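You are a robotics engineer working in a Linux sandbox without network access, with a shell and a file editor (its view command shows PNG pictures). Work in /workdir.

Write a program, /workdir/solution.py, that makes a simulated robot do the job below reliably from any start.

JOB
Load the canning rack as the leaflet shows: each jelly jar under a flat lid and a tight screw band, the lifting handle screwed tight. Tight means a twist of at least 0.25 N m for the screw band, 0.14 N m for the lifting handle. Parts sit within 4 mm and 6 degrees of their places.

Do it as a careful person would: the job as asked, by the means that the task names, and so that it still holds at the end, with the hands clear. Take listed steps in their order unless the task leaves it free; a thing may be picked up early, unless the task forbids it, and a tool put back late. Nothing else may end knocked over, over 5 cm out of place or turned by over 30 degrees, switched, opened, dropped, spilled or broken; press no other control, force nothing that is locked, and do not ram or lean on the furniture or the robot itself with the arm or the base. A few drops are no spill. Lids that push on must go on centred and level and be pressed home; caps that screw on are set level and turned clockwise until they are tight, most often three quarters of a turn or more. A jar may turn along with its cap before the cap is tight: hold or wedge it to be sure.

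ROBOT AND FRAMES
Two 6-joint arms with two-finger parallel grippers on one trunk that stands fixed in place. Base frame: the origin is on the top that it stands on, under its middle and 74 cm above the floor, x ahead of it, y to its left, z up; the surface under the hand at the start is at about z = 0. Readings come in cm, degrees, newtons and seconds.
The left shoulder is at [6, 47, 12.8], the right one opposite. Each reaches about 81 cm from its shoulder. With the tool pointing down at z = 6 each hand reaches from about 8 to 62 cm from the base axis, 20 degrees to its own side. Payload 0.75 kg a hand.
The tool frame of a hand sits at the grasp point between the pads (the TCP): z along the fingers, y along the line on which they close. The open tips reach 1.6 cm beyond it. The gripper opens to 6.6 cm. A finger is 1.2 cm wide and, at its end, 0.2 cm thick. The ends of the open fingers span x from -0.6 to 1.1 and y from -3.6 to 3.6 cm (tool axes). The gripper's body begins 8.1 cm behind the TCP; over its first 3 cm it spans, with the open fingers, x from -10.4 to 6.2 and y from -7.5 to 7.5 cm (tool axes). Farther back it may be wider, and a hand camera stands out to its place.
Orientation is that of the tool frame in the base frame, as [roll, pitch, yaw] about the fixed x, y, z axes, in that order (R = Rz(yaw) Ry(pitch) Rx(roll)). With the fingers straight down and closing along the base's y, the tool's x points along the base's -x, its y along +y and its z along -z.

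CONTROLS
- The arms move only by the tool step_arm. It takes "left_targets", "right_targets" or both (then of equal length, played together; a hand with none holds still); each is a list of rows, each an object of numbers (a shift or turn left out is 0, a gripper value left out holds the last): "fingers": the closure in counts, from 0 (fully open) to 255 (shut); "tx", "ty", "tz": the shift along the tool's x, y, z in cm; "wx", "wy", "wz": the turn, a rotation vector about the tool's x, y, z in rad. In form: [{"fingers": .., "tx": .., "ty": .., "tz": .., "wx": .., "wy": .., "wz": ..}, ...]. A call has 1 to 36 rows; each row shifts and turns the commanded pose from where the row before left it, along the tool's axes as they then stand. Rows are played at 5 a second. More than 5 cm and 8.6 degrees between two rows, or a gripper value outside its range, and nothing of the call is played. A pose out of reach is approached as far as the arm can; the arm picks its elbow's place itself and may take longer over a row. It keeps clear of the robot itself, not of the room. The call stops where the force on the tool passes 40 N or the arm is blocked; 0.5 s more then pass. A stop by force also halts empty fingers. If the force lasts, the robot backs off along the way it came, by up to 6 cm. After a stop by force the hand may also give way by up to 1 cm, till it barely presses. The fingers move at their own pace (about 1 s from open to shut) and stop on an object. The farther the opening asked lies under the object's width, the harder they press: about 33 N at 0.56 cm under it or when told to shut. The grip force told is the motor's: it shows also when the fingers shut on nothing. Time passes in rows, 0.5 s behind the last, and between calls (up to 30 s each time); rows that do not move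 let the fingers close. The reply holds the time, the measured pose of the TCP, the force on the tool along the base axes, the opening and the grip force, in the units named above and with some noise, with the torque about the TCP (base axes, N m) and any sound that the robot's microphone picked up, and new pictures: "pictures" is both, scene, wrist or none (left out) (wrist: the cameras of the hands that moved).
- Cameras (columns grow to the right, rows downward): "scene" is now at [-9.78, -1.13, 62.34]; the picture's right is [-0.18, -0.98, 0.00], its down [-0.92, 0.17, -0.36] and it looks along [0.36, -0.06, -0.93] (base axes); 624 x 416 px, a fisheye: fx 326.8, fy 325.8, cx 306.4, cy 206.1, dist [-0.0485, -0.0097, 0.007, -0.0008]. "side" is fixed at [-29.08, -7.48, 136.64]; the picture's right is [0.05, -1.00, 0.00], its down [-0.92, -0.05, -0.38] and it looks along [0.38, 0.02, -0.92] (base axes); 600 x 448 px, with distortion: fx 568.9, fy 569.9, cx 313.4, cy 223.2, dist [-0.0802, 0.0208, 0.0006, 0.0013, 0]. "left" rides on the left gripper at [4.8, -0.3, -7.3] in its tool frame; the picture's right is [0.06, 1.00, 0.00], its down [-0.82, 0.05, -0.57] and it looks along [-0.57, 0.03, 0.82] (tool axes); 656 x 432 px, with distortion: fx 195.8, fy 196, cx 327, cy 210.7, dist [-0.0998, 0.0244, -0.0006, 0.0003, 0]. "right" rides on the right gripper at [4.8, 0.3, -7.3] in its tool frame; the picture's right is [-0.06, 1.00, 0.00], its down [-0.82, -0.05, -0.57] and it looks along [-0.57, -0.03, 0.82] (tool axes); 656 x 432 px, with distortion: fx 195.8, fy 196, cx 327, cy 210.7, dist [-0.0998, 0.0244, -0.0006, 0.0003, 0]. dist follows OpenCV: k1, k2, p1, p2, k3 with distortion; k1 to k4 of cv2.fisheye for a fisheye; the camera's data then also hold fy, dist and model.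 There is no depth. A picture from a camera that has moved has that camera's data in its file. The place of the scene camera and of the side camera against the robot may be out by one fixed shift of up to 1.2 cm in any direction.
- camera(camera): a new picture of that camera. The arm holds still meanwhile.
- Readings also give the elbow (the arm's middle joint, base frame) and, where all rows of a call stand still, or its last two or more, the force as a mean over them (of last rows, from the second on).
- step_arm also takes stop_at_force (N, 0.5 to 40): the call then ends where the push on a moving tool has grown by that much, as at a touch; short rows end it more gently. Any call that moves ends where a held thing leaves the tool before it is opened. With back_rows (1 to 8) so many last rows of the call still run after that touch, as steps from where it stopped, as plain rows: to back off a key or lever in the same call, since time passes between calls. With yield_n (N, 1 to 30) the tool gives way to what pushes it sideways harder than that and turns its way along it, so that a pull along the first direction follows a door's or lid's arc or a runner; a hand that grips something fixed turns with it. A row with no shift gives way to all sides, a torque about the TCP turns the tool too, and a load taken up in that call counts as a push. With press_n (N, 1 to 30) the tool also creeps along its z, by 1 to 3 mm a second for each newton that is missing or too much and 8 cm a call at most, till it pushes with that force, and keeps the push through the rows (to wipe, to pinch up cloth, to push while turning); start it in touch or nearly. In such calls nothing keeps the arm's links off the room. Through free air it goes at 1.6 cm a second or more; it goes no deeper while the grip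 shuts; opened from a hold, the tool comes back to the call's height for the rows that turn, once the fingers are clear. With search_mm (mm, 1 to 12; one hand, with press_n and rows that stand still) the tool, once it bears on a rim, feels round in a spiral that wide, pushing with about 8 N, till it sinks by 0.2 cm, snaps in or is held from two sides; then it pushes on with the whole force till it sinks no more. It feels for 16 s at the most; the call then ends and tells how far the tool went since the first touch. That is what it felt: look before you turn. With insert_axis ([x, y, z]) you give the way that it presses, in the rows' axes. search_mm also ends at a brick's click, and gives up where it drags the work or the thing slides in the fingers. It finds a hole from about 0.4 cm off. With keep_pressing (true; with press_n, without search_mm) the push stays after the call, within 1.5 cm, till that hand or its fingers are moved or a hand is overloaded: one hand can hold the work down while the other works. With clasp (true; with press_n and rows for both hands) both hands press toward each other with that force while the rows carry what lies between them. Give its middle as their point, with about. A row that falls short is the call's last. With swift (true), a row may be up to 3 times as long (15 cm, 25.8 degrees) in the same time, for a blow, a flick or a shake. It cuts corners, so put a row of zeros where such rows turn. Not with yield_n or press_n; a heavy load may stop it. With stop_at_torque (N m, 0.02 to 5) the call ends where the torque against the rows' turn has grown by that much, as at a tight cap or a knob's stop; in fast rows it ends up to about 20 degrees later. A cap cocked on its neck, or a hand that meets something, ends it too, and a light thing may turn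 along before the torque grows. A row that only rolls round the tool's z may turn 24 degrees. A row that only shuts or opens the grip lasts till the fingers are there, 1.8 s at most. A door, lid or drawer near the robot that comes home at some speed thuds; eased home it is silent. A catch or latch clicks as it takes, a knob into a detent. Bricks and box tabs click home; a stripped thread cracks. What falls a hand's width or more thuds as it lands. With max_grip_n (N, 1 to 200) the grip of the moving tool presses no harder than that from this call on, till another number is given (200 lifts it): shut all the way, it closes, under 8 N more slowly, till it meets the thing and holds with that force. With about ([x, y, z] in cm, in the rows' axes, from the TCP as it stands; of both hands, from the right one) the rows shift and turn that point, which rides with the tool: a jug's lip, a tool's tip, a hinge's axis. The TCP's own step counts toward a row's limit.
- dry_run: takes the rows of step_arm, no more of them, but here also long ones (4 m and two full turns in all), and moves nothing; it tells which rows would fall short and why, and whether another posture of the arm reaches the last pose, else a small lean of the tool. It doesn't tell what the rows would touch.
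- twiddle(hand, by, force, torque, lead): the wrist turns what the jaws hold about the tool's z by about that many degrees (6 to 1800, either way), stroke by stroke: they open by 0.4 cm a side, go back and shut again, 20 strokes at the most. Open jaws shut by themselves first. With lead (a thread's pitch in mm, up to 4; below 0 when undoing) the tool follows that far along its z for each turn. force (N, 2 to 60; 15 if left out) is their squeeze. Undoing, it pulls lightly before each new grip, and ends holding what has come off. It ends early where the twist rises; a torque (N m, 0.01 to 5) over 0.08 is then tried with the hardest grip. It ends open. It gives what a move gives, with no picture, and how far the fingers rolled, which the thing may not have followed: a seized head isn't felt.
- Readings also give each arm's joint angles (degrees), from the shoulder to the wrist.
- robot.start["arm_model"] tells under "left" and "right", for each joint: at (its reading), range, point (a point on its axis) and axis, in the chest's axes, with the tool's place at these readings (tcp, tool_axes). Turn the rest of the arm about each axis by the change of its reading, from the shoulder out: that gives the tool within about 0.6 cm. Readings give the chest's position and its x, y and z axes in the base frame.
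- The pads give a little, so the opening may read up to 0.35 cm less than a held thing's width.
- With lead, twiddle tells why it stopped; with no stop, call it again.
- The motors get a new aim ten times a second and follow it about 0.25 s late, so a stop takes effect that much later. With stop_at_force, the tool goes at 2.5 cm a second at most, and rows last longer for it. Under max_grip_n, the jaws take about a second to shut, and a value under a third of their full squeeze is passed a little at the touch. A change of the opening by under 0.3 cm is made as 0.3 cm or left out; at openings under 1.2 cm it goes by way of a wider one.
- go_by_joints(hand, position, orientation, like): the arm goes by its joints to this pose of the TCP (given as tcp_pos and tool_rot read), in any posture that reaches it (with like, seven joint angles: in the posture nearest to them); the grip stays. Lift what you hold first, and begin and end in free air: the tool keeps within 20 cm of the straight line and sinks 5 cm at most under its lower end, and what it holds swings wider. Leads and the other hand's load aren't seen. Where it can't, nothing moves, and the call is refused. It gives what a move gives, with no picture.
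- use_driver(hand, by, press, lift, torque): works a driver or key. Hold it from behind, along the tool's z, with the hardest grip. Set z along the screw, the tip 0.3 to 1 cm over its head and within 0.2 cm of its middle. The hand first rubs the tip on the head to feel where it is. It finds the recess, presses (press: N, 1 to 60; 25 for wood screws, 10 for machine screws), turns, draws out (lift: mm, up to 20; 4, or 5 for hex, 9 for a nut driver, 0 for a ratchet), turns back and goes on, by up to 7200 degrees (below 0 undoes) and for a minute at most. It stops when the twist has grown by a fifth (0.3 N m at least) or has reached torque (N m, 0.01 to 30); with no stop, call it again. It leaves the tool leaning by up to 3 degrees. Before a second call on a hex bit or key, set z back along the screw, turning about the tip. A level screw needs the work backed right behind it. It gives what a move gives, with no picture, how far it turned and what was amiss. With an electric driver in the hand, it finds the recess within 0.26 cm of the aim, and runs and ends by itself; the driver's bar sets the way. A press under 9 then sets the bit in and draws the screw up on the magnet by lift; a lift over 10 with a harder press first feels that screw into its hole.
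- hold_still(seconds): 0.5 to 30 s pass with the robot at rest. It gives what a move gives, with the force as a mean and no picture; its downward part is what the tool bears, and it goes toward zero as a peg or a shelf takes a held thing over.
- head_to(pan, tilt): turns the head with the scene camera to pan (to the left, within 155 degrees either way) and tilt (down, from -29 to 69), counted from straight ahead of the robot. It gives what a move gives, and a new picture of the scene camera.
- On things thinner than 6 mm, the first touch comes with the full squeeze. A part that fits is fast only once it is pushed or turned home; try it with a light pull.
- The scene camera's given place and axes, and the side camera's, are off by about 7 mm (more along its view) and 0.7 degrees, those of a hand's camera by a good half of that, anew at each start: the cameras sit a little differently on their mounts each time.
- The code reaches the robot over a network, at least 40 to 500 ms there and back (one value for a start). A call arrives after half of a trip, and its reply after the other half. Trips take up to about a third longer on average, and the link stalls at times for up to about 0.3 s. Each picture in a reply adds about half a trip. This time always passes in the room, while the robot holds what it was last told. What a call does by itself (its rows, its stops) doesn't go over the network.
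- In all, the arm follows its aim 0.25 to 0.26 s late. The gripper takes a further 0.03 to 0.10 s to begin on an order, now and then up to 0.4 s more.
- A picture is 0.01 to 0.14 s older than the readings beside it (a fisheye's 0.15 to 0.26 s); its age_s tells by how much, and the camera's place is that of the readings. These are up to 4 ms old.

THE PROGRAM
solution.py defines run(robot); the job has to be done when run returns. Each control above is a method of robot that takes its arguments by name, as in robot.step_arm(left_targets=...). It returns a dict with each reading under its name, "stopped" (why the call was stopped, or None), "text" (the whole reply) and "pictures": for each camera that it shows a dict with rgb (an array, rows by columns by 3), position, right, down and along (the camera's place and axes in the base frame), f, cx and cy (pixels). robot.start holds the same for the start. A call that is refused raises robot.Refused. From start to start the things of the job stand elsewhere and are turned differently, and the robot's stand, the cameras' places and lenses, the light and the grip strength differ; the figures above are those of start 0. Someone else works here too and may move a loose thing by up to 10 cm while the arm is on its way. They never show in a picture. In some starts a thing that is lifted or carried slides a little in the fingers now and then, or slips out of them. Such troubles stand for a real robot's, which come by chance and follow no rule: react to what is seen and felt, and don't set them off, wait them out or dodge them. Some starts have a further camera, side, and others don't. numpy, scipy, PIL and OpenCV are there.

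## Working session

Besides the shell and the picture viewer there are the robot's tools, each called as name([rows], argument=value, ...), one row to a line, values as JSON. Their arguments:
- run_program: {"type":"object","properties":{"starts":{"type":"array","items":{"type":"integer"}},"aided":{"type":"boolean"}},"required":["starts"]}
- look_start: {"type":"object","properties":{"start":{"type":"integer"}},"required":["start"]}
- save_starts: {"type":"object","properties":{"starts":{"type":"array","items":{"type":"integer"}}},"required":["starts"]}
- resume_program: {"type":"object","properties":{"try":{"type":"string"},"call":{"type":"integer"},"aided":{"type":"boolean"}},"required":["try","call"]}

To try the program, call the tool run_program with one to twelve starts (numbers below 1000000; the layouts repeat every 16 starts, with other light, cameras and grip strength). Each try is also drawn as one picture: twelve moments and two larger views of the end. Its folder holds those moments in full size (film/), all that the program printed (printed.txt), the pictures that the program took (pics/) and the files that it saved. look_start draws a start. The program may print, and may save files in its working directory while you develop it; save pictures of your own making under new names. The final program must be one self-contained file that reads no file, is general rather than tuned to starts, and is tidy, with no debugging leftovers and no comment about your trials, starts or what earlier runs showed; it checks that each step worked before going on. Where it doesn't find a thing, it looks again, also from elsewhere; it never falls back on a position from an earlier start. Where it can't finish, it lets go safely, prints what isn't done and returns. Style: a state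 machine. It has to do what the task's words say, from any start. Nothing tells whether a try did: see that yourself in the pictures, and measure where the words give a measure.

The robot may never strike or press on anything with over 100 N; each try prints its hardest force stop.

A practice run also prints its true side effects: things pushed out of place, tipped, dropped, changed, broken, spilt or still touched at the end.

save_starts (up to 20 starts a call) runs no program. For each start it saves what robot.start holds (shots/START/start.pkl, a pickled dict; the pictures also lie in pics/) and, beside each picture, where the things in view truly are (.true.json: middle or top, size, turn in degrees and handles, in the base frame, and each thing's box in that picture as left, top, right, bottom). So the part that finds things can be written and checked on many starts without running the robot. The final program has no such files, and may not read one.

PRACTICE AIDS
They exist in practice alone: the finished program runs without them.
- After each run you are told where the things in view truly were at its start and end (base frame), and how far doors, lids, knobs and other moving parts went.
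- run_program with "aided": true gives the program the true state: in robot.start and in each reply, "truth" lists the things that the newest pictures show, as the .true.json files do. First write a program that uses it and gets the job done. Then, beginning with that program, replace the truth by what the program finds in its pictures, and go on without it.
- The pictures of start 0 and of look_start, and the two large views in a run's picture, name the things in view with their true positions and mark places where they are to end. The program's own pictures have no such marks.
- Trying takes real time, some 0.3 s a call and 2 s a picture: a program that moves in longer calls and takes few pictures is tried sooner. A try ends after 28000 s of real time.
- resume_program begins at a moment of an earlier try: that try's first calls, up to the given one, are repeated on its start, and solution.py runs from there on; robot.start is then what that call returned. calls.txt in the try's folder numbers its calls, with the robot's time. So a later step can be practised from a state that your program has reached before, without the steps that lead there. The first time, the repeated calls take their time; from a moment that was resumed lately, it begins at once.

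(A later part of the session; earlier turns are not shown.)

```bash
cd /workdir; cat src/f_job.py
```

```text
# ---------------------------------------------------------------- the job

class Job:
    """The state machine: each state is a method that returns the next state."""

    def __init__(self, robot):
        self.robot = robot
        self.calibration = Calibration()
        self.arms = [Arm(robot, side, self.calibration) for side in ("left", "right")]
        self.room = Room(self.calibration, [arm.shoulder for arm in self.arms])
        self.calibrated, self.screwed, self.tight = set(), set(), set()
        self.arm = self.thing = self.number = self.spot = None
        self.state, self.troubles = self.survey, 0

    def step(self):
        try:
            self.state = self.state()
        except Trouble as trouble:
            print(f"{self.state.__name__}: {trouble}")
            self.troubles += 1
            self.state = self.recover if self.troubles <= MAX_TROUBLES else self.give_up

    # ------------------------------------------------------------ getting about

    def other(self, arm):
        return self.arms[arm is self.arms[0]]

    def cruising_height(self, arm):
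        depth = TIP if arm.load is None else max(TIP, -(outline_of(arm.load) @ arm.R[2]).min())
        return self.room.ceiling() + 1.5 + depth

    def room_along(self, arm, path):
        return self.room.clearance([arm.model.tool(q) for q in path], load=arm.load)

    def travel(self, arm, p, R):
        """Takes a hand up, over everything and down to a pose."""
        height = self.cruising_height(arm)
        if arm.p[2] < height - 0.5:
            above = at_height(arm.p, height)
            arm.move(above, arm.eased(above, arm.R))
        over = at_height(p, max(p[2], height))
        R_over = arm.eased(over, R)
        path = arm.arc(over, R_over)
        if self.room_along(arm, path) < 1:
            detour = []
            for end, turned in ((arm.p, arm.R), (over, R), (None, R_over)):
                point = over if end is None else arm.polar(arm.bearing(end), 30, max(end[2], 16))
                detour += arm.arc(point, turned, detour[-1] if detour else None)
            path = max(path, detour, key=lambda way: self.room_along(arm, way))
        if self.room_along(arm, path) < -0.5:
            raise Trouble(f"the {arm.side} hand finds no clear way")
        arm.follow(path + (arm.line(p, arm.eased(p, R), 1.5, path[-1]) if p[2] < height else []))

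    def park_pose(self, arm):
        return arm.polar(0, 28, 22), facing(0)

    def park(self, arm):
        p, R = self.park_pose(arm)
        if np.linalg.norm(arm.p - p) > 2 or angle_between(arm.R, R) > 10 * DEG:
            if lean(-arm.R[:, 2]) > 30 * DEG:
                self.swing(arm, p, R)
            else:
                self.travel(arm, p, R)

    def swing(self, arm, p, R):
        """Changes between upright and slanting poses, by way of a higher one if need be."""
        ways = [arm.swing(p, R)]
        for point in (arm.polar(arm.bearing(p), 35, 26), arm.polar(arm.bearing(arm.p), 35, 26)):
            for turned in (arm.R, R):
                first = arm.swing(point, rot_z(arm.bearing(point) - arm.bearing(p if turned is R else arm.p)) @ turned)
                ways.append(first + arm.swing(p, R, first[-1]))
        path = max(ways, key=lambda way: min(self.room_along(arm, way), 1.5))
        if self.room_along(arm, path) < -0.5:
            raise Trouble(f"the {arm.side} hand finds no clear way")
        arm.follow(path)

    def take_over(self, arm):
        self.park(self.other(arm))
        self.arm = arm

    def withdraw(self, arm, distance):
        """Opens the hand and draws it back along its fingers."""
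        arm.relax()
        arm.release()
        arm.move(arm.p - distance * arm.R[:, 2], arm.R, step=0.8)

    # ------------------------------------------------------------ looking

    def refresh(self, view, centre):
        """Brings the loose parts round centre up to date from a view."""
        found = find_things(view, self.room, centre, 16)
        stale = [thing for thing in self.room.things if gap(thing.middle, centre) < 14 and view.shows(thing)]
        kept = [thing for thing in self.room.things if thing not in stale]
        self.room.things = found + [thing for thing in kept if all(gap(thing.middle, new.middle) > 3 for new in found)]

    def spot_again(self, arm, thing):
        """Looks for a loose part where it was last seen, and measures it."""
        view = arm.look()
        self.refresh(view, thing.middle)
        alike = [other for other in self.room.things if other.kind is thing.kind and gap(other.middle, thing.middle) < 14]
        if not alike:
            raise Trouble(f"the {thing.kind.name} is no longer there")
        nearest = min(alike, key=lambda other: gap(other.middle, thing.middle))
        if gap(nearest.middle, thing.middle) < 4:
            measured = measure(view, nearest)
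            if measured is None:
                raise Trouble(f"the {thing.kind.name} is not clear to see")
            nearest.p, nearest.axis = measured.p, measured.axis
        return nearest

    def view_place(self, arm, number):
        """Looks at a place of the rack from beside it, so that nothing held hides it."""
        target = self.room.place(number)
        for turn in np.array([160, -160, 120, -120, 80, -80]) * DEG:
            heading = arm.bearing(target) + turn
            p, R = at_height(target + 4.5 * towards(heading), self.cruising_height(arm) + 1.5), facing(heading)
            if self.room.clearance([(p, arm.eased(p, R))], load=arm.load) > 1:
                self.travel(arm, p, R)
                view = arm.look()
                self.calibration.loosen_rack(0.15, 0.5 * DEG)
                yield view, arm.check_rack(view)

    def see_part(self, arm, kind, number, guess=None):
        """Measures a part in the rack and notes where it is; None if it isn't there."""
        for view, _ in islice(self.view_place(arm, number), 3):
            thing = measure(view, guess or self.room.part(kind, number), free_height=True)
            if thing is not None:
                self.room.record(kind, number, thing)
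                return thing
        return None

    def see_load(self, arm, view):
        if abs(arm.opening - arm.load.kind.width) > 0.5:
            raise Trouble(f"the {arm.load.kind.name} has left the fingers")
        arm.load = measure_held(view, arm) or arm.load

    # ------------------------------------------------------------ gripping and setting down

    def grip(self, arm, thing, p, R, width):
        arm.settle(p - R[:, 2] * ((p - arm.p) @ R[:, 2]), R)
        if not arm.creep(p, R):
            raise Trouble(f"the fingers met something at the {thing.kind.name}")
        arm.set_fingers(0, max_grip_n=thing.kind.squeeze)
        if abs(arm.opening - width) > 0.35:
            raise Trouble(f"the fingers did not get the {thing.kind.name}")
        arm.load = thing.relative(arm.p, arm.R)
        arm.load.p[1] = arm.load.axis[1] = 0

    def grip_from_above(self, arm, thing, heading):
        p, R = top_pose(thing, heading)
        self.travel(arm, at_height(p, thing.p[2] + thing.kind.height + TIP + 1), R)
        self.grip(arm, thing, p, R, thing.kind.width)

    def held_pose(self, arm, point, heading):
        """The pose in which the load stands upright with its underside at point."""
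        R = facing(heading)
        R = turn_onto(R @ arm.load.axis, UP) @ R
        return point - R @ arm.load.p, R

    def set_down(self, arm, point, heading, entry):
        """Lowers the load onto point, lined up from the height entry on; tells how far above it stopped."""
        self.travel(arm, *self.held_pose(arm, at_height(point, entry + 1.5), heading))
        self.see_load(arm, arm.look())
        p, R = self.held_pose(arm, at_height(point, entry + 0.5), heading)
        arm.move(p, R, step=0.5)
        arm.settle(p, R)
        arm.creep(*self.held_pose(arm, point, heading), step=0.4)
        return arm.load.carried(arm.p, arm.R).p[2] - point[2]

    def twist(self, arm, angle):
        """Turns the held part clockwise by angle, bearing down on it lightly."""
        p, R = arm.p, arm.R
        goal = arm.trimmed(at_height(self.axis, p[2] - 0.2), turn_onto(R[:, 2], -UP) @ R, (0.3, 0, 0.3))
        goal[5] = arm.q[5]
        arm.follow([goal, goal + [0, 0, 0, 0, 0, angle]], rest=1, free=False)

    # ------------------------------------------------------------ states

    def survey(self):
        """Finds the rack, the loose parts and what else stands about, with the arms out of the way."""
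        for arm in sorted(self.arms, key=lambda arm: -arm.sign * arm.p[1]):
            self.park(arm)
        scene = View(self.robot.head_to(pan=0, tilt=62)["pictures"]["scene"])
        rack = find_rack(scene)
        if rack is None:
            raise Trouble("the rack is not to be seen")
        if gap(rack, self.calibration.rack) > 2.5:
            self.calibration.put_rack(rack)
            self.calibrated.clear()
        self.room.scenery = find_scenery(scene, self.room)
        self.room.things = find_things(scene, self.room, np.array([25, 0]), np.array([35, 70]))
        return self.choose if len(self.calibrated) == 2 else self.calibrate

    def calibrate(self):
        """Lets each hand look at the rack's holes and at its own fingers."""
        for arm in sorted(set(self.arms) - self.calibrated, key=lambda arm: gap(arm.shoulder, self.calibration.rack)):
            self.take_over(arm)
            views, sightings = [], 0
            for short, aside, z, turn, pitch in CALIBRATION_POSES:
                rack = self.calibration.rack
                bearing = arm.bearing(rack)
                p = arm.polar(bearing, min(gap(rack, arm.shoulder) - short, 52 - short), z)
                self.travel(arm, p + aside * towards(bearing + np.pi / 2), facing(bearing + turn * DEG, pitch * DEG))
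                views.append(arm.look())
                sightings += arm.check_rack(views[-1])
                if sightings >= 4 and arm.model.add_fingers(views, arm.opening):
                    self.calibrated.add(arm)
                    break
            else:
                raise Trouble(f"the {arm.side} hand does not see the rack well")
        return self.choose

    def choose(self):
        """Picks the next step in the leaflet's order."""
        room = self.room
        for kind in (JAR, LID, BAND, HANDLE):
            numbers = [4] if kind is HANDLE else range(4)
            self.number = next((n for n in numbers if (kind, n) in room.racked and (kind, n) not in self.screwed), None)
            if kind in (BAND, HANDLE) and self.number is not None:
                return self.screw_band if kind is BAND else self.screw_handle
            empty = [n for n in numbers if (kind, n) not in room.racked]
            if empty:
                return self.assign(kind, empty)
            if kind is BAND and len(self.tight) < 4:
                self.number = min(set(numbers) - self.tight)
                return self.tighten_band
        return self.finish

    def arms_for(self, kind, number):
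        target = Thing(kind, at_height(self.room.place(number), TOUCH_Z[kind]))
        return [arm for arm in self.arms if self.room.can_grip(arm, target)]

    def assign(self, kind, empty):
        """Pairs a loose part with an empty place, so that few parts have to change hands."""
        things = [thing for thing in self.room.things if thing.kind is kind]
        if not things:
            raise Trouble(f"no {kind.name} is to be seen")
        if kind is HANDLE and not things[0].upright:
            return self.stand_handle
        takers = [[arm for arm in self.arms if self.room.can_grip(arm, thing, spare=0)] for thing in things]
        setters = [self.arms_for(kind, number) for number in empty]
        cost = np.array([[gap(thing.p, self.calibration.rack) + (0 if set(take) & set(put) else 100 if take else 1000)
                          for put in setters] for thing, take in zip(things, takers)])
        pairs = zip(*linear_sum_assignment(cost))
        row, column = min(pairs, key=lambda pair: cost[pair] - 150 * (len(takers[pair[0]]) == 2))
        self.thing, self.number = things[row], empty[column]
        if not takers[row] or not setters[column]:
            raise Trouble(f"a {kind.name} or its place is out of reach")
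        both = [arm for arm in takers[row] if arm in setters[column]]
        self.take_over(min(both or takers[row], key=lambda arm: gap(arm.shoulder, self.room.place(self.number))))
        return self.fetch

    def fetch(self):
        """Picks up the chosen part, after seeing it twice in the same place."""
        arm, thing, heading = self.arm, self.thing, None
        for height in (4.0, 1.0, 1.0, 1.0, 1.0):
            liked = 0.0 if heading is None else wrap(heading - arm.bearing(thing.p))
            heading = self.room.plan_grip(arm, thing, liked)
            if heading is None or not thing.upright:
                return self.choose
            p, R = top_pose(thing, heading)
            z = thing.p[2] + thing.kind.height + TIP + 1
            self.travel(arm, at_height(p, z if height == 1 else max(z + 2, self.cruising_height(arm))), R)
            before, thing = thing.p.copy(), self.spot_again(arm, thing)
            if gap(thing.p, before) > 4:
                self.thing = thing
                return self.fetch
            if height == 1 and gap(thing.p, before) < 0.4:
                break
        self.room.things.remove(thing)
        self.grip(arm, thing, *top_pose(thing, heading), thing.kind.width)
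        arm.move(arm.p + 2 * UP, arm.R, step=0.7)
        return self.put_in_rack if arm in self.arms_for(thing.kind, self.number) else self.relay

    def put_on_table(self, arm, spot):
        kind = arm.load.kind
        heading = self.room.plan_grip(arm, spot)
        if self.set_down(arm, spot.p, heading, 0.3) > 0.5:
            raise Trouble(f"the {kind.name} does not come down on the table")
        self.withdraw(arm, kind.height - kind.grip + TIP + 1)
        self.room.things.append(spot)

    def relay(self):
        """Sets the part down where the other hand can take it."""
        spot = self.room.plan_spot(self.arm.load.kind, self.arms)
        if spot is None:
            raise Trouble("there is no room to pass a part on")
        self.put_on_table(self.arm, spot)
        return self.choose

    def put_in_rack(self):
        """Sets the held part on its place in the rack."""
        arm, kind, number = self.arm, self.arm.load.kind, self.number
        below = {LID: JAR, BAND: LID}.get(kind)
        for view, rack_seen in self.view_place(arm, number):
            self.see_load(arm, view)
            seen = below and measure(view, self.room.part(below, number))
            if seen:
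                self.room.record(below, number, seen)
            if seen or (rack_seen and not below):
                break
        else:
            raise Trouble(f"the place for the {kind.name} is not to be seen")
        point = at_height(seen.p if below else self.room.place(number), TOUCH_Z[kind])
        liked = -160 * DEG if kind in (JAR, LID) and wrap(heading_of(-arm.R[:, 0]) - arm.bearing(point)) < 0 else 160 * DEG
        heading = self.room.plan_grip(arm, Thing(kind, point), liked, spare=-0.5)
        entry = {JAR: CUP_Z, HANDLE: STUD_Z}.get(kind, TOUCH_Z[LID] + 0.3)
        if heading is None or self.set_down(arm, point, heading, entry) > 0.5:
            raise Trouble(f"the {kind.name} does not come down on its place")
        self.room.record(kind, number, Thing(kind, point))
        if kind in (BAND, HANDLE):
            return self.screw_band if kind is BAND else self.screw_handle
        self.withdraw(arm, kind.height - kind.grip + TIP + 1)
        seen = self.see_part(arm, kind, number)
        if seen is None or gap(seen.p, point) > 0.5 or abs(seen.p[2] - point[2]) > 0.4:
            del self.room.racked[kind, number]
            raise Trouble(f"the {kind.name} does not sit in its place")
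        return self.choose

    def regrip(self, kind):
        """Takes hold of a part in the rack from above, with the wrist wound back."""
        arm = min(self.arms, key=lambda arm: gap(arm.shoulder, self.room.place(self.number)))
        self.take_over(arm)
        thing = self.see_part(arm, kind, self.number)
        heading = thing and self.room.plan_grip(arm, thing, 160 * DEG, spare=-0.5)
        if heading is None:
            raise Trouble(f"the {kind.name} in the rack cannot be gripped")
        self.grip_from_above(arm, thing, heading)

    def screw_band(self):
        """Runs a band down its thread with one hand, a stroke at a time."""
        if self.arm.load is None:
            self.regrip(BAND)
        arm, self.axis = self.arm, self.arm.p
        before = self.room.part(BAND, self.number).p[2]
        while arm.q[5] < JOINT_HIGH[5] - 10 * DEG:
            self.twist(arm, min(45 * DEG, JOINT_HIGH[5] - arm.q[5]))
        self.withdraw(arm, 2.5)
        seen = self.see_part(arm, BAND, self.number)
        if seen is None:
            del self.room.racked[BAND, self.number]
            raise Trouble("the band is not on its jar")
        if seen.p[2] < SEAT_Z[BAND] + 0.1 or seen.p[2] > before - 0.1:
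            self.screwed.add((BAND, self.number))
        return self.choose

    def tighten_band(self):
        """One hand holds the jar while the other twists its band tight."""
        near = min(self.arms, key=lambda arm: gap(arm.shoulder, self.room.place(self.number)))
        self.take_over(near)
        band = self.see_part(near, BAND, self.number)
        if band is None:
            raise Trouble("the band is not to be seen on its jar")
        plan = self.room.plan_two_hands(self.arms, band.p)
        if plan is None:
            raise Trouble("there is no room to hold the jar")
        (holder, *hold), (turner, heading, elevation) = plan
        self.park(near)
        jar = self.room.part(JAR, self.number)
        self.reach_in(holder, jar, *side_pose(at_height(band.p, HOLD_Z), *hold))
        point = at_height(band.p, TURN_Z)
        self.reach_in(turner, band, *side_pose(point, heading + SWEEP, elevation))
        for stroke in range(MAX_STROKES):
            if self.twist_against(holder, turner, point, heading, elevation):
                self.tight.add(self.number)
                break
            turner.relax()
            turner.release()
            p, R = side_pose(point, heading + SWEEP, elevation)
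            turner.follow([turner.model.joints(*side_pose(point, heading, elevation)), turner.model.joints(p, R)])
            self.grip(turner, band, p, R, BAND.width)
        for arm in (turner, holder):
            self.withdraw(arm, 6)
            arm.move(arm.p + 8 * UP, arm.R)
            self.park(arm)
        if self.number not in self.tight:
            raise Trouble("the band does not get tight")
        return self.choose

    def reach_in(self, arm, thing, p, R):
        high, behind, near, _ = way_in(p, R)
        self.swing(arm, *high)
        arm.move(*behind)
        arm.move(*near, step=1.0)
        self.grip(arm, thing, p, R, thing.kind.width)

    def twist_against(self, holder, turner, point, heading, elevation):
        """One short sweep of the turning hand; tells whether both hands then feel a tight band."""
        for turn in np.linspace(SWEEP, -SWEEP, 11)[1:]:
            reply = turner.follow([turner.model.joints(*side_pose(point, heading + turn, elevation))], rest=2, free=False)
            holder.read(reply)
            if min(-holder.moment[2], turner.moment[2]) > BAND_TWIST:
                return True
        return False

    def stand_handle(self):
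        """Takes the lying handle by its rod and stands it on the table, so that it can be held by its knob."""
        handle = next(thing for thing in self.room.things if thing.kind is HANDLE)
        for height in (9.0, 4.0, 4.0, 4.0, 4.0):
            plan = self.room.plan_rod_grip(self.arms, handle)
            if plan is None:
                raise Trouble("the handle cannot be gripped")
            arm, p, R = plan
            self.take_over(arm)
            self.travel(arm, p + height * UP, R)
            before, handle = handle.middle, self.spot_again(arm, handle)
            if handle.upright or gap(handle.middle, before) > 4:
                return self.choose
            if height < 5 and gap(handle.middle, before) < 0.4:
                break
        arm, p, R = self.room.plan_rod_grip([arm], handle)
        self.room.things.remove(handle)
        self.grip(arm, handle, p, R, ROD_WIDTH)
        arm.move(arm.p + 2 * UP, arm.R, step=0.7)
        setters = self.arms_for(HANDLE, 4)
        plan = self.room.plan_standing(arm, arm.load, arm if arm in setters else self.other(arm))
        if plan is None:
            raise Trouble("there is no room to stand the handle up")
        spot, p, R = plan
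        arm.move(at_height(arm.p, 17), arm.eased(at_height(arm.p, 17), arm.R))
        self.swing(arm, p + 9 * UP, R)
        arm.move(p + 1.2 * UP, R)
        arm.settle(p + 1.2 * UP, R)
        arm.creep(p - 1.2 * UP, R, step=0.3)
        self.withdraw(arm, 6)
        self.room.things.append(spot)
        arm.move(arm.p + 8 * UP, arm.R)
        self.park(arm)
        return self.choose

    def screw_handle(self):
        """Screws the handle onto the stud, a stroke at a time, till the twist rises."""
        if self.arm.load is None:
            self.regrip(HANDLE)
        arm, self.axis = self.arm, self.arm.p
        for stroke in range(9):
            while arm.q[5] < JOINT_HIGH[5] - 10 * DEG:
                self.twist(arm, min(20 * DEG, JOINT_HIGH[5] - arm.q[5]))
                if arm.moment[2] > HANDLE_TWIST:
                    self.withdraw(arm, 3.5)
                    self.screwed.add((HANDLE, 4))
                    return self.choose
            arm.relax()
            arm.release()
            arm.follow([np.r_[arm.q[:5], JOINT_LOW[5] + 5 * DEG]])
            arm.set_fingers(0)
            arm.load = self.room.part(HANDLE, 4).relative(arm.p, arm.R)
        raise Trouble("the handle does not get tight")

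    def recover(self):
        """Frees both hands, then starts again from a fresh look at the table."""
        for arm in self.arms:
            if arm.load is not None and abs(arm.opening - arm.load.kind.width) < 0.5 and arm.p[2] > 0:
                pass
            if arm.opening < FULL_OPENING - 0.3 or arm.p[2] < 12:
                self.withdraw(arm, 4)
        return self.survey

    def finish(self):
        for arm in self.arms:
            self.park(arm)
        print("The rack is loaded.")

    def give_up(self):
        print("Not done.")


def run(robot):
    job = Job(robot)
    while job.state:
        job.step()
```

```bash
cd /workdir; cat dev/harness.py dev/cheat.py dev/cfg.py dev/log.py; ls -la --time-style=full-iso runs/016_start0 | head -100
```

```text
RESUME = None
VERBOSE = True
STOP_AT = None
G = {}
def say(*a):
    if VERBOSE: print('   ', G['robot'].n, *a)
def plain(t): return None if t is None else (t.kind.name, t.p.copy(), t.axis.copy())
KIND = {k.name: k for k in (JAR, LID, BAND, HANDLE)}
def unplain(t): return None if t is None else Thing(KIND[t[0]], t[1], t[2])
def freeze(v, job):
    if isinstance(v, Thing): return ('@thing', plain(v), next((i for i, t in enumerate(job.room.things) if t is v), None))
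    if isinstance(v, Kind): return ('@kind', v.name)
    if isinstance(v, Arm): return ('@arm', job.arms.index(v))
    if callable(v) and hasattr(v, '__self__'): return ('@state', v.__name__)
    if isinstance(v, (list, set, tuple)): return ('@' + type(v).__name__, [freeze(x, job) for x in v])
    if isinstance(v, dict): return ('@dict', [(freeze(a, job), freeze(b, job)) for a, b in v.items()])
    return v
def thaw(v, job, things=None):
    if not (isinstance(v, tuple) and v and isinstance(v[0], str) and v[0][0] == '@'): return v
    t = v[0][1:]
    if t == 'thing': return things[v[2]] if things and v[2] is not None else unplain(v[1])
    if t == 'kind': return KIND[v[1]]
    if t == 'arm': return job.arms[v[1]]
    if t == 'state': return getattr(job, v[1])
    if t == 'dict': return {thaw(a, job, things): thaw(b, job, things) for a, b in v[1]}
    return dict(list=list, set=set, tuple=tuple)[t](thaw(x, job, things) for x in v[1])
def snapshot(job):
    f = lambda o, skip: {k: freeze(v, job) for k, v in vars(o).items() if k not in skip and not isinstance(v, View)}
    return dict(job=f(job, ('robot', 'calibration', 'arms', 'room')), room=f(job.room, ('calibration',)), cal=(job.calibration.x.copy(), job.calibration.P.copy()),
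                arms=[f(a, ('robot', 'model')) for a in job.arms], mounts=[(a.model.mount_p, a.model.mount_R) for a in job.arms], start=G['start'])
def restore(robot, path):
    st = pickle.load(open(path, 'rb')); now = robot.start; robot.start = G['start'] = st['start']; job = Job(robot)
    job.calibration.x, job.calibration.P = st['cal']
    for k, v in st['room'].items(): setattr(job.room, k, thaw(v, job))
    for k, v in st['job'].items(): setattr(job, k, thaw(v, job, job.room.things))
    for a, d, m in zip(job.arms, st['arms'], st['mounts']):
        for k, v in d.items(): setattr(a, k, thaw(v, job))
        a.model.mount_p, a.model.mount_R = m; a.read(now)
    robot.n = int(path.split('_')[-1][:-4]); return job
_look = Arm.look
def look(arm):
    v = _look(arm); v.n = arm.robot.n; v.truth = arm.robot.truth
    import sys as _s; tag = _s._getframe(1).f_code.co_name
    arm.robot.note('view', dict(tag=tag, state=G['job'].state.__name__, side=arm.side, p=v.p, R=v.R, tool=(arm.p, arm.R), opening=arm.opening, q=arm.q, x=arm.model.calibration.x.copy(),
                                mount=arm.model.mount(), load=plain(arm.load), number=G['job'].number), None)
    return v
Arm.look = look
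_check = Arm.check_rack
def check_rack(arm, view):
    ok = _check(arm, view); c = arm.model.calibration
    arm.robot.note('placed', dict(p=view.p, R=view.R, tool=(arm.p, arm.R), ok=ok, x=c.x.copy()), None)
    say('rack', ok, c.rack[:2], '%.1f' % (c.rack_turn / DEG)); return ok
Arm.check_rack = check_rack
_settle = Arm.settle
def settle(arm, p, R, *a, **k):
    n, e0 = arm.robot.n, arm.p - p; _settle(arm, p, R, *a, **k)
    say('settle', arm.side, p, 'from', e0, 'to', arm.p - p, 'tilt %.1f' % (angle_between(R, arm.R) / DEG), 'calls', arm.robot.n - n)
Arm.settle = settle
_creep = Arm.creep
def creep(arm, p, R, *a, **k):
    ok = _creep(arm, p, R, *a, **k); say('creep', ok, p, 'miss', arm.p - p, 'F', arm.force); return ok
Arm.creep = creep
_fingers = Arm.set_fingers
def set_fingers(arm, opening, **k):
    p = arm.p; _fingers(arm, opening, **k)
    if opening < 1: say('grip', arm.side, arm.opening, arm.robot.last[arm.side + '_gripper_force'], 'moved', arm.p - p, 'M', arm.moment)
Arm.set_fingers = set_fingers
def run(robot):
    robot = G['robot'] = Logged(robot)
    G['start'] = {k: ({c: dict(p, rgb=p['rgb'][:4, :4]) for c, p in v.items()} if k == 'pictures' else v) for k, v in robot.start.items()}
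    job = G['job'] = restore(robot, RESUME) if RESUME else Job(robot)
    if RESUME and 'prepare' in globals(): prepare(job)
    while job.state:
        name = job.state.__name__
        if name not in ('choose',):
            print(robot.n, 't=%.0f' % robot.time, name, job.arm and job.arm.side, job.thing and job.thing.kind.name, job.number, flush=True)
        pickle.dump(snapshot(job), open('state_%d.pkl' % robot.n, 'wb'))
        if STOP_AT and STOP_AT(job): print('STOP_AT'); return
        try:
            job.step()
        except Exception:
            print(traceback.format_exc()); return
    print('END calls', robot.n, 'time', robot.time, 'troubles', job.troubles)
NAMES = {'homemade jelly jar': JAR, 'flat lid': LID, 'screw band': BAND, 'lifting handle': HANDLE}
def thing_from(t):
    k = NAMES[t['name']]; c = np.array(t['centre'])
    if t['tilt'] > 45 and t['tilt'] < 135: ax = towards(t['yaw'] * DEG); return Thing(k, c - ax * k.height / 2, ax)
    return Thing(k, at_height(c, (t['foot_top_z'][0] + c[2] - k.height / 2) / 2))
def true(name): return [t for t in G['robot'].truth if t['name'] == name]
def find_rack(view):
    t = true('canning rack')[0]; c = G['job'].calibration
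    if not G['job'].calibrated:
        c.x[c.RACK] = [*t['centre'][:2], wrap(t['yaw'] * DEG, np.pi / 2)]; c.P[c.RACK, c.RACK] = np.array([.03, .03, .3 * DEG]) ** 2
    return np.array(t['centre'])
def find_scenery(view, room):
    out = []
    for t in G['robot'].truth:
        a = t['yaw'] * DEG; u = towards(a); n = towards(a + np.pi / 2); c = np.array(t['centre'])
        if t['name'] == 'leaflet':
            if n[0] < 0: n = -n
            out += [(*(c + u * s + n * (-9.65 + d + 1.5))[:2], 1.7, h) for s in np.arange(-20, 21, 2) for d, h in ((0, 6), (2, 12), (4, 18), (6, 27))]
        if t['name'] == 'lid board': out += [(*(c + u * s)[:2], 3.1, 0.7) for s in np.arange(-13, 14, 2)]
    return out
def find_things(view, room, centre, half):
    out = [thing_from(t) for t in G['robot'].truth if t['name'] in NAMES]
    return [t for t in out if gap(t.middle, room.calibration.rack) > 10.5 and np.all(np.abs(t.middle[:2] - centre[:2]) < half)]
def measure(view, thing, free_height=False):
    T = [t for t in G['robot'].truth if NAMES.get(t['name']) is thing.kind and gap(t['centre'], thing.middle) < 2]
    if not T: return None
    t = min(T, key=lambda t: gap(t['centre'], thing.middle)); say('truth', t['name'], t['centre'], 'yaw', t['yaw'], 'tilt', t['tilt'], 'expected', thing.middle); return thing_from(t)
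def measure_held(view, arm):
    w = arm.load.carried(arm.p, arm.R)
    T = [t for t in G['robot'].truth if NAMES.get(t['name']) is w.kind and np.linalg.norm(t['centre'] - w.middle) < 3]
    if not T: return None
    d = arm.R.T @ (T[0]['centre'] - w.middle); say('held off', d, 'tilt', T[0]['tilt'], 'vs %.1f' % (lean(w.axis) / DEG))
    return Thing(w.kind, arm.load.p + d * [1, 0, 1] * (np.abs(d) > 0.2), arm.load.axis)
_twist = Job.twist
def twist(job, arm, angle):
    _twist(job, arm, angle); say('twist q6 %.0f' % (arm.q[5] / DEG), arm.p, 'F', arm.force, 'M', arm.moment)
Job.twist = twist
_follow = Arm.follow
def follow(arm, path, rest=0, free=True):
    r = _follow(arm, path, rest, free)
    if rest == 2: say('two hands', arm.moment, r[G['job'].other(arm).side + '_moment'], 'F', arm.force)
    return r
Arm.follow = follow
MAX_TROUBLES = 2


# ================================================================ DEV HARNESS
import pickle, time, traceback, io, copy
np.set_printoptions(precision=2, suppress=True, linewidth=200)
class Logged:
    def __init__(s, robot, n=0):
        s._r = robot; s.start = robot.start; s.Refused = robot.Refused; s._f = open('log.pkl', 'wb'); s.n = n
        s.truth = robot.start.get('truth'); s.time = 0; s.note('start', {}, robot.start)
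    def note(s, name, k, o):
        if o:
            o = {a: b for a, b in o.items() if a != 'text'}
            o['pictures'] = {c: {a: b for a, b in p.items() if a != 'rgb'} for c, p in (o.get('pictures') or {}).items()}
        pickle.dump((name, k, o, s.n), s._f); s._f.flush()
    def __getattr__(s, n):
        if n.startswith('__'): raise AttributeError(n)
        def f(**k):
            o = getattr(s._r, n)(**k); s.n += 1; s.note(n, k, o); s.time = o.get('time', s.time); s.last = o
            if o.get('pictures'): s.truth = o.get('truth')
            odd = {x: o[x] for x in o if x not in ('text', 'pictures', 'truth', 'stopped') and not x.startswith(('left_', 'right_', 'chest', 'head', 'time')) and 'joints allow' not in x}
            if odd or o.get('stopped'): print('      !', s.n, o.get('stopped'), odd)
            return o
        return f
def readlog(d):
    out = []
    with open(d + '/log.pkl', 'rb') as f:
        while True:
            try: out.append(pickle.load(f))
            except (EOFError, pickle.UnpicklingError): return out
total 10900
drwxr-xr-x  4 agent agent    4096 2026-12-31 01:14:34.055972352 +0000 .
drwxr-xr-x 18 agent agent    4096 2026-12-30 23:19:32.603720109 +0000 ..
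-rw-r--r--  1 agent agent   48866 1970-01-01 00:00:00.000000000 +0000 calls.txt
drwxr-xr-x  2 agent agent    4096 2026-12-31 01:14:33.879972345 +0000 film
-rw-r--r--  1 agent agent 1543768 1970-01-01 00:00:00.000000000 +0000 film.png
-rw-r--r--  1 agent agent 7779498 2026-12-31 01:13:26.778927753 +0000 log.pkl
drwxr-xr-x  2 agent agent   12288 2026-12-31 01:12:09.344144888 +0000 pics
-rw-r--r--  1 agent agent  107229 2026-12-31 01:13:26.939500083 +0000 printed.txt
-rw-r--r--  1 agent agent   73410 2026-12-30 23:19:32.611754591 +0000 solution.py
-rw-r--r--  1 agent agent   23930 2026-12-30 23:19:33.352905587 +0000 state_0.pkl
-rw-r--r--  1 agent agent   27155 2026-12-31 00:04:31.204758722 +0000 state_1056.pkl
-rw-r--r--  1 agent agent   27161 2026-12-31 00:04:32.624732658 +0000 state_1057.pkl
-rw-r--r--  1 agent agent   27164 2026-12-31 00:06:51.490218471 +0000 state_1106.pkl
-rw-r--r--  1 agent agent   26743 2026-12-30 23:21:45.356545039 +0000 state_112.pkl
-rw-r--r--  1 agent agent   26767 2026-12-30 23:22:11.908535256 +0000 state_131.pkl
-rw-r--r--  1 agent agent   26764 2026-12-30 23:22:25.323726422 +0000 state_145.pkl
-rw-r--r--  1 agent agent   27167 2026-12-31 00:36:21.443063203 +0000 state_1563.pkl
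-rw-r--r--  1 agent agent   26767 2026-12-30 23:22:48.383727265 +0000 state_163.pkl
-rw-r--r--  1 agent agent   26767 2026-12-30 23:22:52.543727417 +0000 state_165.pkl
-rw-r--r--  1 agent agent   26767 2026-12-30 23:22:56.080079353 +0000 state_167.pkl
-rw-r--r--  1 agent agent   26761 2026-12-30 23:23:06.556678909 +0000 state_180.pkl
-rw-r--r--  1 agent agent   26681 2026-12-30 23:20:04.301388442 +0000 state_20.pkl
-rw-r--r--  1 agent agent   26797 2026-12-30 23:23:34.619818116 +0000 state_201.pkl
-rw-r--r--  1 agent agent   27169 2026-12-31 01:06:56.559872402 +0000 state_2037.pkl
-rw-r--r--  1 agent agent   27170 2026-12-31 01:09:26.875989352 +0000 state_2086.pkl
-rw-r--r--  1 agent agent   27165 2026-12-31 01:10:20.034391714 +0000 state_2123.pkl
-rw-r--r--  1 agent agent   26809 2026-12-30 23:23:48.543729464 +0000 state_213.pkl
-rw-r--r--  1 agent agent   27167 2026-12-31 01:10:32.419893876 +0000 state_2137.pkl
-rw-r--r--  1 agent agent   27310 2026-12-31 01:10:55.054920026 +0000 state_2150.pkl
-rw-r--r--  1 agent agent   27188 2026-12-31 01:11:56.918043029 +0000 state_2169.pkl
-rw-r--r--  1 agent agent   27194 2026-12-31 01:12:03.616523540 +0000 state_2172.pkl
-rw-r--r--  1 agent agent   27189 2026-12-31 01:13:26.939500083 +0000 state_2205.pkl
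-rw-r--r--  1 agent agent   26833 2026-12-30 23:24:13.045268676 +0000 state_233.pkl
-rw-r--r--  1 agent agent   26836 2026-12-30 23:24:27.934042078 +0000 state_245.pkl
-rw-r--r--  1 agent agent   26860 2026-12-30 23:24:49.299639385 +0000 state_260.pkl
-rw-r--r--  1 agent agent   26854 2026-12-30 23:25:02.983732184 +0000 state_270.pkl
-rw-r--r--  1 agent agent   26878 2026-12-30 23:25:24.278466370 +0000 state_285.pkl
-rw-r--r--  1 agent agent   26875 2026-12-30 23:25:36.922452316 +0000 state_294.pkl
-rw-r--r--  1 agent agent   26534 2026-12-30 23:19:38.042739407 +0000 state_3.pkl
-rw-r--r--  1 agent agent   26878 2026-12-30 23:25:57.291569782 +0000 state_308.pkl
-rw-r--r--  1 agent agent   26878 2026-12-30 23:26:01.575580737 +0000 state_310.pkl
-rw-r--r--  1 agent agent   26881 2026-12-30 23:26:17.500384988 +0000 state_322.pkl
-rw-r--r--  1 agent agent   26684 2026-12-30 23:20:15.408096900 +0000 state_33.pkl
-rw-r--r--  1 agent agent   26905 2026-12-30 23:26:41.236362813 +0000 state_336.pkl
-rw-r--r--  1 agent agent   26926 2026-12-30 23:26:43.890199925 +0000 state_337.pkl
-rw-r--r--  1 agent agent   26929 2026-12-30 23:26:56.875155381 +0000 state_350.pkl
-rw-r--r--  1 agent agent   27073 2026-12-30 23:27:16.015664690 +0000 state_360.pkl
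-rw-r--r--  1 agent agent   27018 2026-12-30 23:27:51.614981478 +0000 state_375.pkl
-rw-r--r--  1 agent agent   27014 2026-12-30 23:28:40.546986562 +0000 state_397.pkl
-rw-r--r--  1 agent agent   27017 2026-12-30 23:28:54.264064734 +0000 state_410.pkl
-rw-r--r--  1 agent agent   27158 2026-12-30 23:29:15.734096894 +0000 state_423.pkl
-rw-r--r--  1 agent agent   27062 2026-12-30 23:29:57.004330144 +0000 state_438.pkl
-rw-r--r--  1 agent agent   27065 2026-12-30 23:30:09.195743376 +0000 state_449.pkl
-rw-r--r--  1 agent agent   27206 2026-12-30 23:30:36.103072144 +0000 state_465.pkl
-rw-r--r--  1 agent agent   27109 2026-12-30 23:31:16.966160798 +0000 state_480.pkl
-rw-r--r--  1 agent agent   27105 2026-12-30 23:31:33.912392968 +0000 state_494.pkl
-rw-r--r--  1 agent agent   27109 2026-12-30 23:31:59.432920017 +0000 state_511.pkl
-rw-r--r--  1 agent agent   27109 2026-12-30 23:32:03.780651288 +0000 state_513.pkl
-rw-r--r--  1 agent agent   26712 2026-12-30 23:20:39.290552917 +0000 state_52.pkl
-rw-r--r--  1 agent agent   27111 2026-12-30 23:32:22.547748250 +0000 state_530.pkl
-rw-r--r--  1 agent agent   27252 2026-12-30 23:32:46.831735452 +0000 state_541.pkl
-rw-r--r--  1 agent agent   27161 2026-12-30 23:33:20.637308297 +0000 state_553.pkl
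-rw-r--r--  1 agent agent   26715 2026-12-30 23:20:56.976491283 +0000 state_71.pkl
-rw-r--r--  1 agent agent   26740 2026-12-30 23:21:31.900770211 +0000 state_98.pkl
```

```bash
cd /workdir; for r in runs/*; do echo $r $(stat -c %y $r) $(tail -1 $r/calls.txt | cut -c1-80); done; nproc; uptime; ps aux | head -30
```

```text
runs/002_start1 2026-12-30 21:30:26.415480851 +0000
runs/003_start0 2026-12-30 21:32:23.863485144 +0000 20 33.7 s dry_run
runs/004_start0 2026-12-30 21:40:12.871502286 +0000 160 353.8 s step_arm
runs/004_start14 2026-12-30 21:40:04.855501993 +0000 160 343.1 s step_arm
runs/004_start7 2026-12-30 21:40:05.747502025 +0000 160 336.2 s step_arm
runs/005_start14 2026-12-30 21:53:52.859532256 +0000 70 88.8 s step_arm
runs/006_start0 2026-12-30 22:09:49.095567205 +0000 96 149.2 s step_arm
runs/007_start0 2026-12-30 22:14:43.391577962 +0000 119 179.3 s step_arm
runs/008_start0 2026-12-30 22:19:27.815588357 +0000 152 208.8 s step_arm
runs/009_start0 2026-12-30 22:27:15.319605444 +0000 189 251.8 s step_arm
runs/010_start0 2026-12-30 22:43:56.787642047 +0000 220 303.6 s step_arm
runs/011_start0 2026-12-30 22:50:00.495655340 +0000 293 387.0 s step_arm
runs/012_start0 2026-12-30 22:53:29.275662971 +0000 296 414.4 s camera
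runs/013_start0 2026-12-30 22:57:48.167672433 +0000 384 536.2 s step_arm
runs/015_start0 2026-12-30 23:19:08.259719219 +0000 52 137.3 s step_arm
runs/016_start0 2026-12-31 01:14:34.055972352 +0000 2205 3018.7 s step_arm
2
 01:17:40 up  5:09,  0 users,  load average: 0.06, 0.02, 0.00
USER       PID %CPU %MEM    VSZ   RSS TTY      STAT START   TIME COMMAND
root         1  0.2  0.3  65288 13208 ?        S<Ll Dec30   0:38 /process_api --firecracker-init --addr 0.0.0.0:2024 --max-ws-buffer-size 32768 --block-local-connections --log-vsock-port 5002 --control-vsock-port 5001 --listen-vsock-port 2024 --tcp-readiness-only --auth-required
root         2  0.0  0.0      0     0 ?        S    Dec30   0:00 [kthreadd]
root         3  0.0  0.0      0     0 ?        S    Dec30   0:00 [pool_workqueue_release]
root         4  0.0  0.0      0     0 ?        I<   Dec30   0:00 [kworker/R-rcu_gp]
root         5  0.0  0.0      0     0 ?        I<   Dec30   0:00 [kworker/R-sync_wq]
root         6  0.0  0.0      0     0 ?        I<   Dec30   0:00 [kworker/R-kvfree_rcu_reclaim]
root         7  0.0  0.0      0     0 ?        I<   Dec30   0:00 [kworker/R-slub_flushwq]
root         8  0.0  0.0      0     0 ?        I<   Dec30   0:00 [kworker/R-netns]
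root        10  0.0  0.0      0     0 ?        I<   Dec30   0:00 [kworker/0:0H-kblockd]
root        13  0.0  0.0      0     0 ?        I<   Dec30   0:00 [kworker/R-mm_percpu_wq]
root        14  0.0  0.0      0     0 ?        S    Dec30   0:00 [ksoftirqd/0]
root        15  0.0  0.0      0     0 ?        I    Dec30   0:00 [rcu_preempt]
root        16  0.0  0.0      0     0 ?        S    Dec30   0:00 [rcu_exp_par_gp_kthread_worker/0]
root        17  0.0  0.0      0     0 ?        S    Dec30   0:00 [rcu_exp_gp_kthread_worker]
root        18  0.0  0.0      0     0 ?        S    Dec30   0:00 [migration/0]
root        19  0.0  0.0      0     0 ?        I<   Dec30   0:00 [kworker/R-vmap_drain]
root        20  0.0  0.0      0     0 ?        I<   Dec30   0:00 [kworker/R-vmap_drain_helpers]
root        21  0.0  0.0      0     0 ?        S    Dec30   0:00 [cpuhp/0]
root        22  0.0  0.0      0     0 ?        S    Dec30   0:00 [cpuhp/1]
root        23  0.0  0.0      0     0 ?        S    Dec30   0:00 [migration/1]
root        24  0.0  0.0      0     0 ?        S    Dec30   0:00 [ksoftirqd/1]
root        26  0.0  0.0      0     0 ?        I<   Dec30   0:00 [kworker/1:0H-kblockd]
root        27  0.0  0.0      0     0 ?        S    Dec30   0:00 [kdevtmpfs]
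root        28  0.0  0.0      0     0 ?        I<   Dec30   0:00 [kworker/R-inet_frag_wq]
root        29  0.0  0.0      0     0 ?        I    Dec30   0:00 [rcu_tasks_kthread]
root        30  0.0  0.0      0     0 ?        I    Dec30   0:00 [rcu_tasks_rude_kthread]
root        31  0.0  0.0      0     0 ?        I<   Dec30   0:00 [kworker/R-cgroup_pidlist_destroy]
root        32  0.0  0.0      0     0 ?        S    Dec30   0:00 [kauditd]
root        33  0.0  0.0      0     0 ?        S<   Dec30   0:00 [pr/ttyS0]tail: cannot open 'runs/002_start1/calls.txt' for reading: No such file or directory
```

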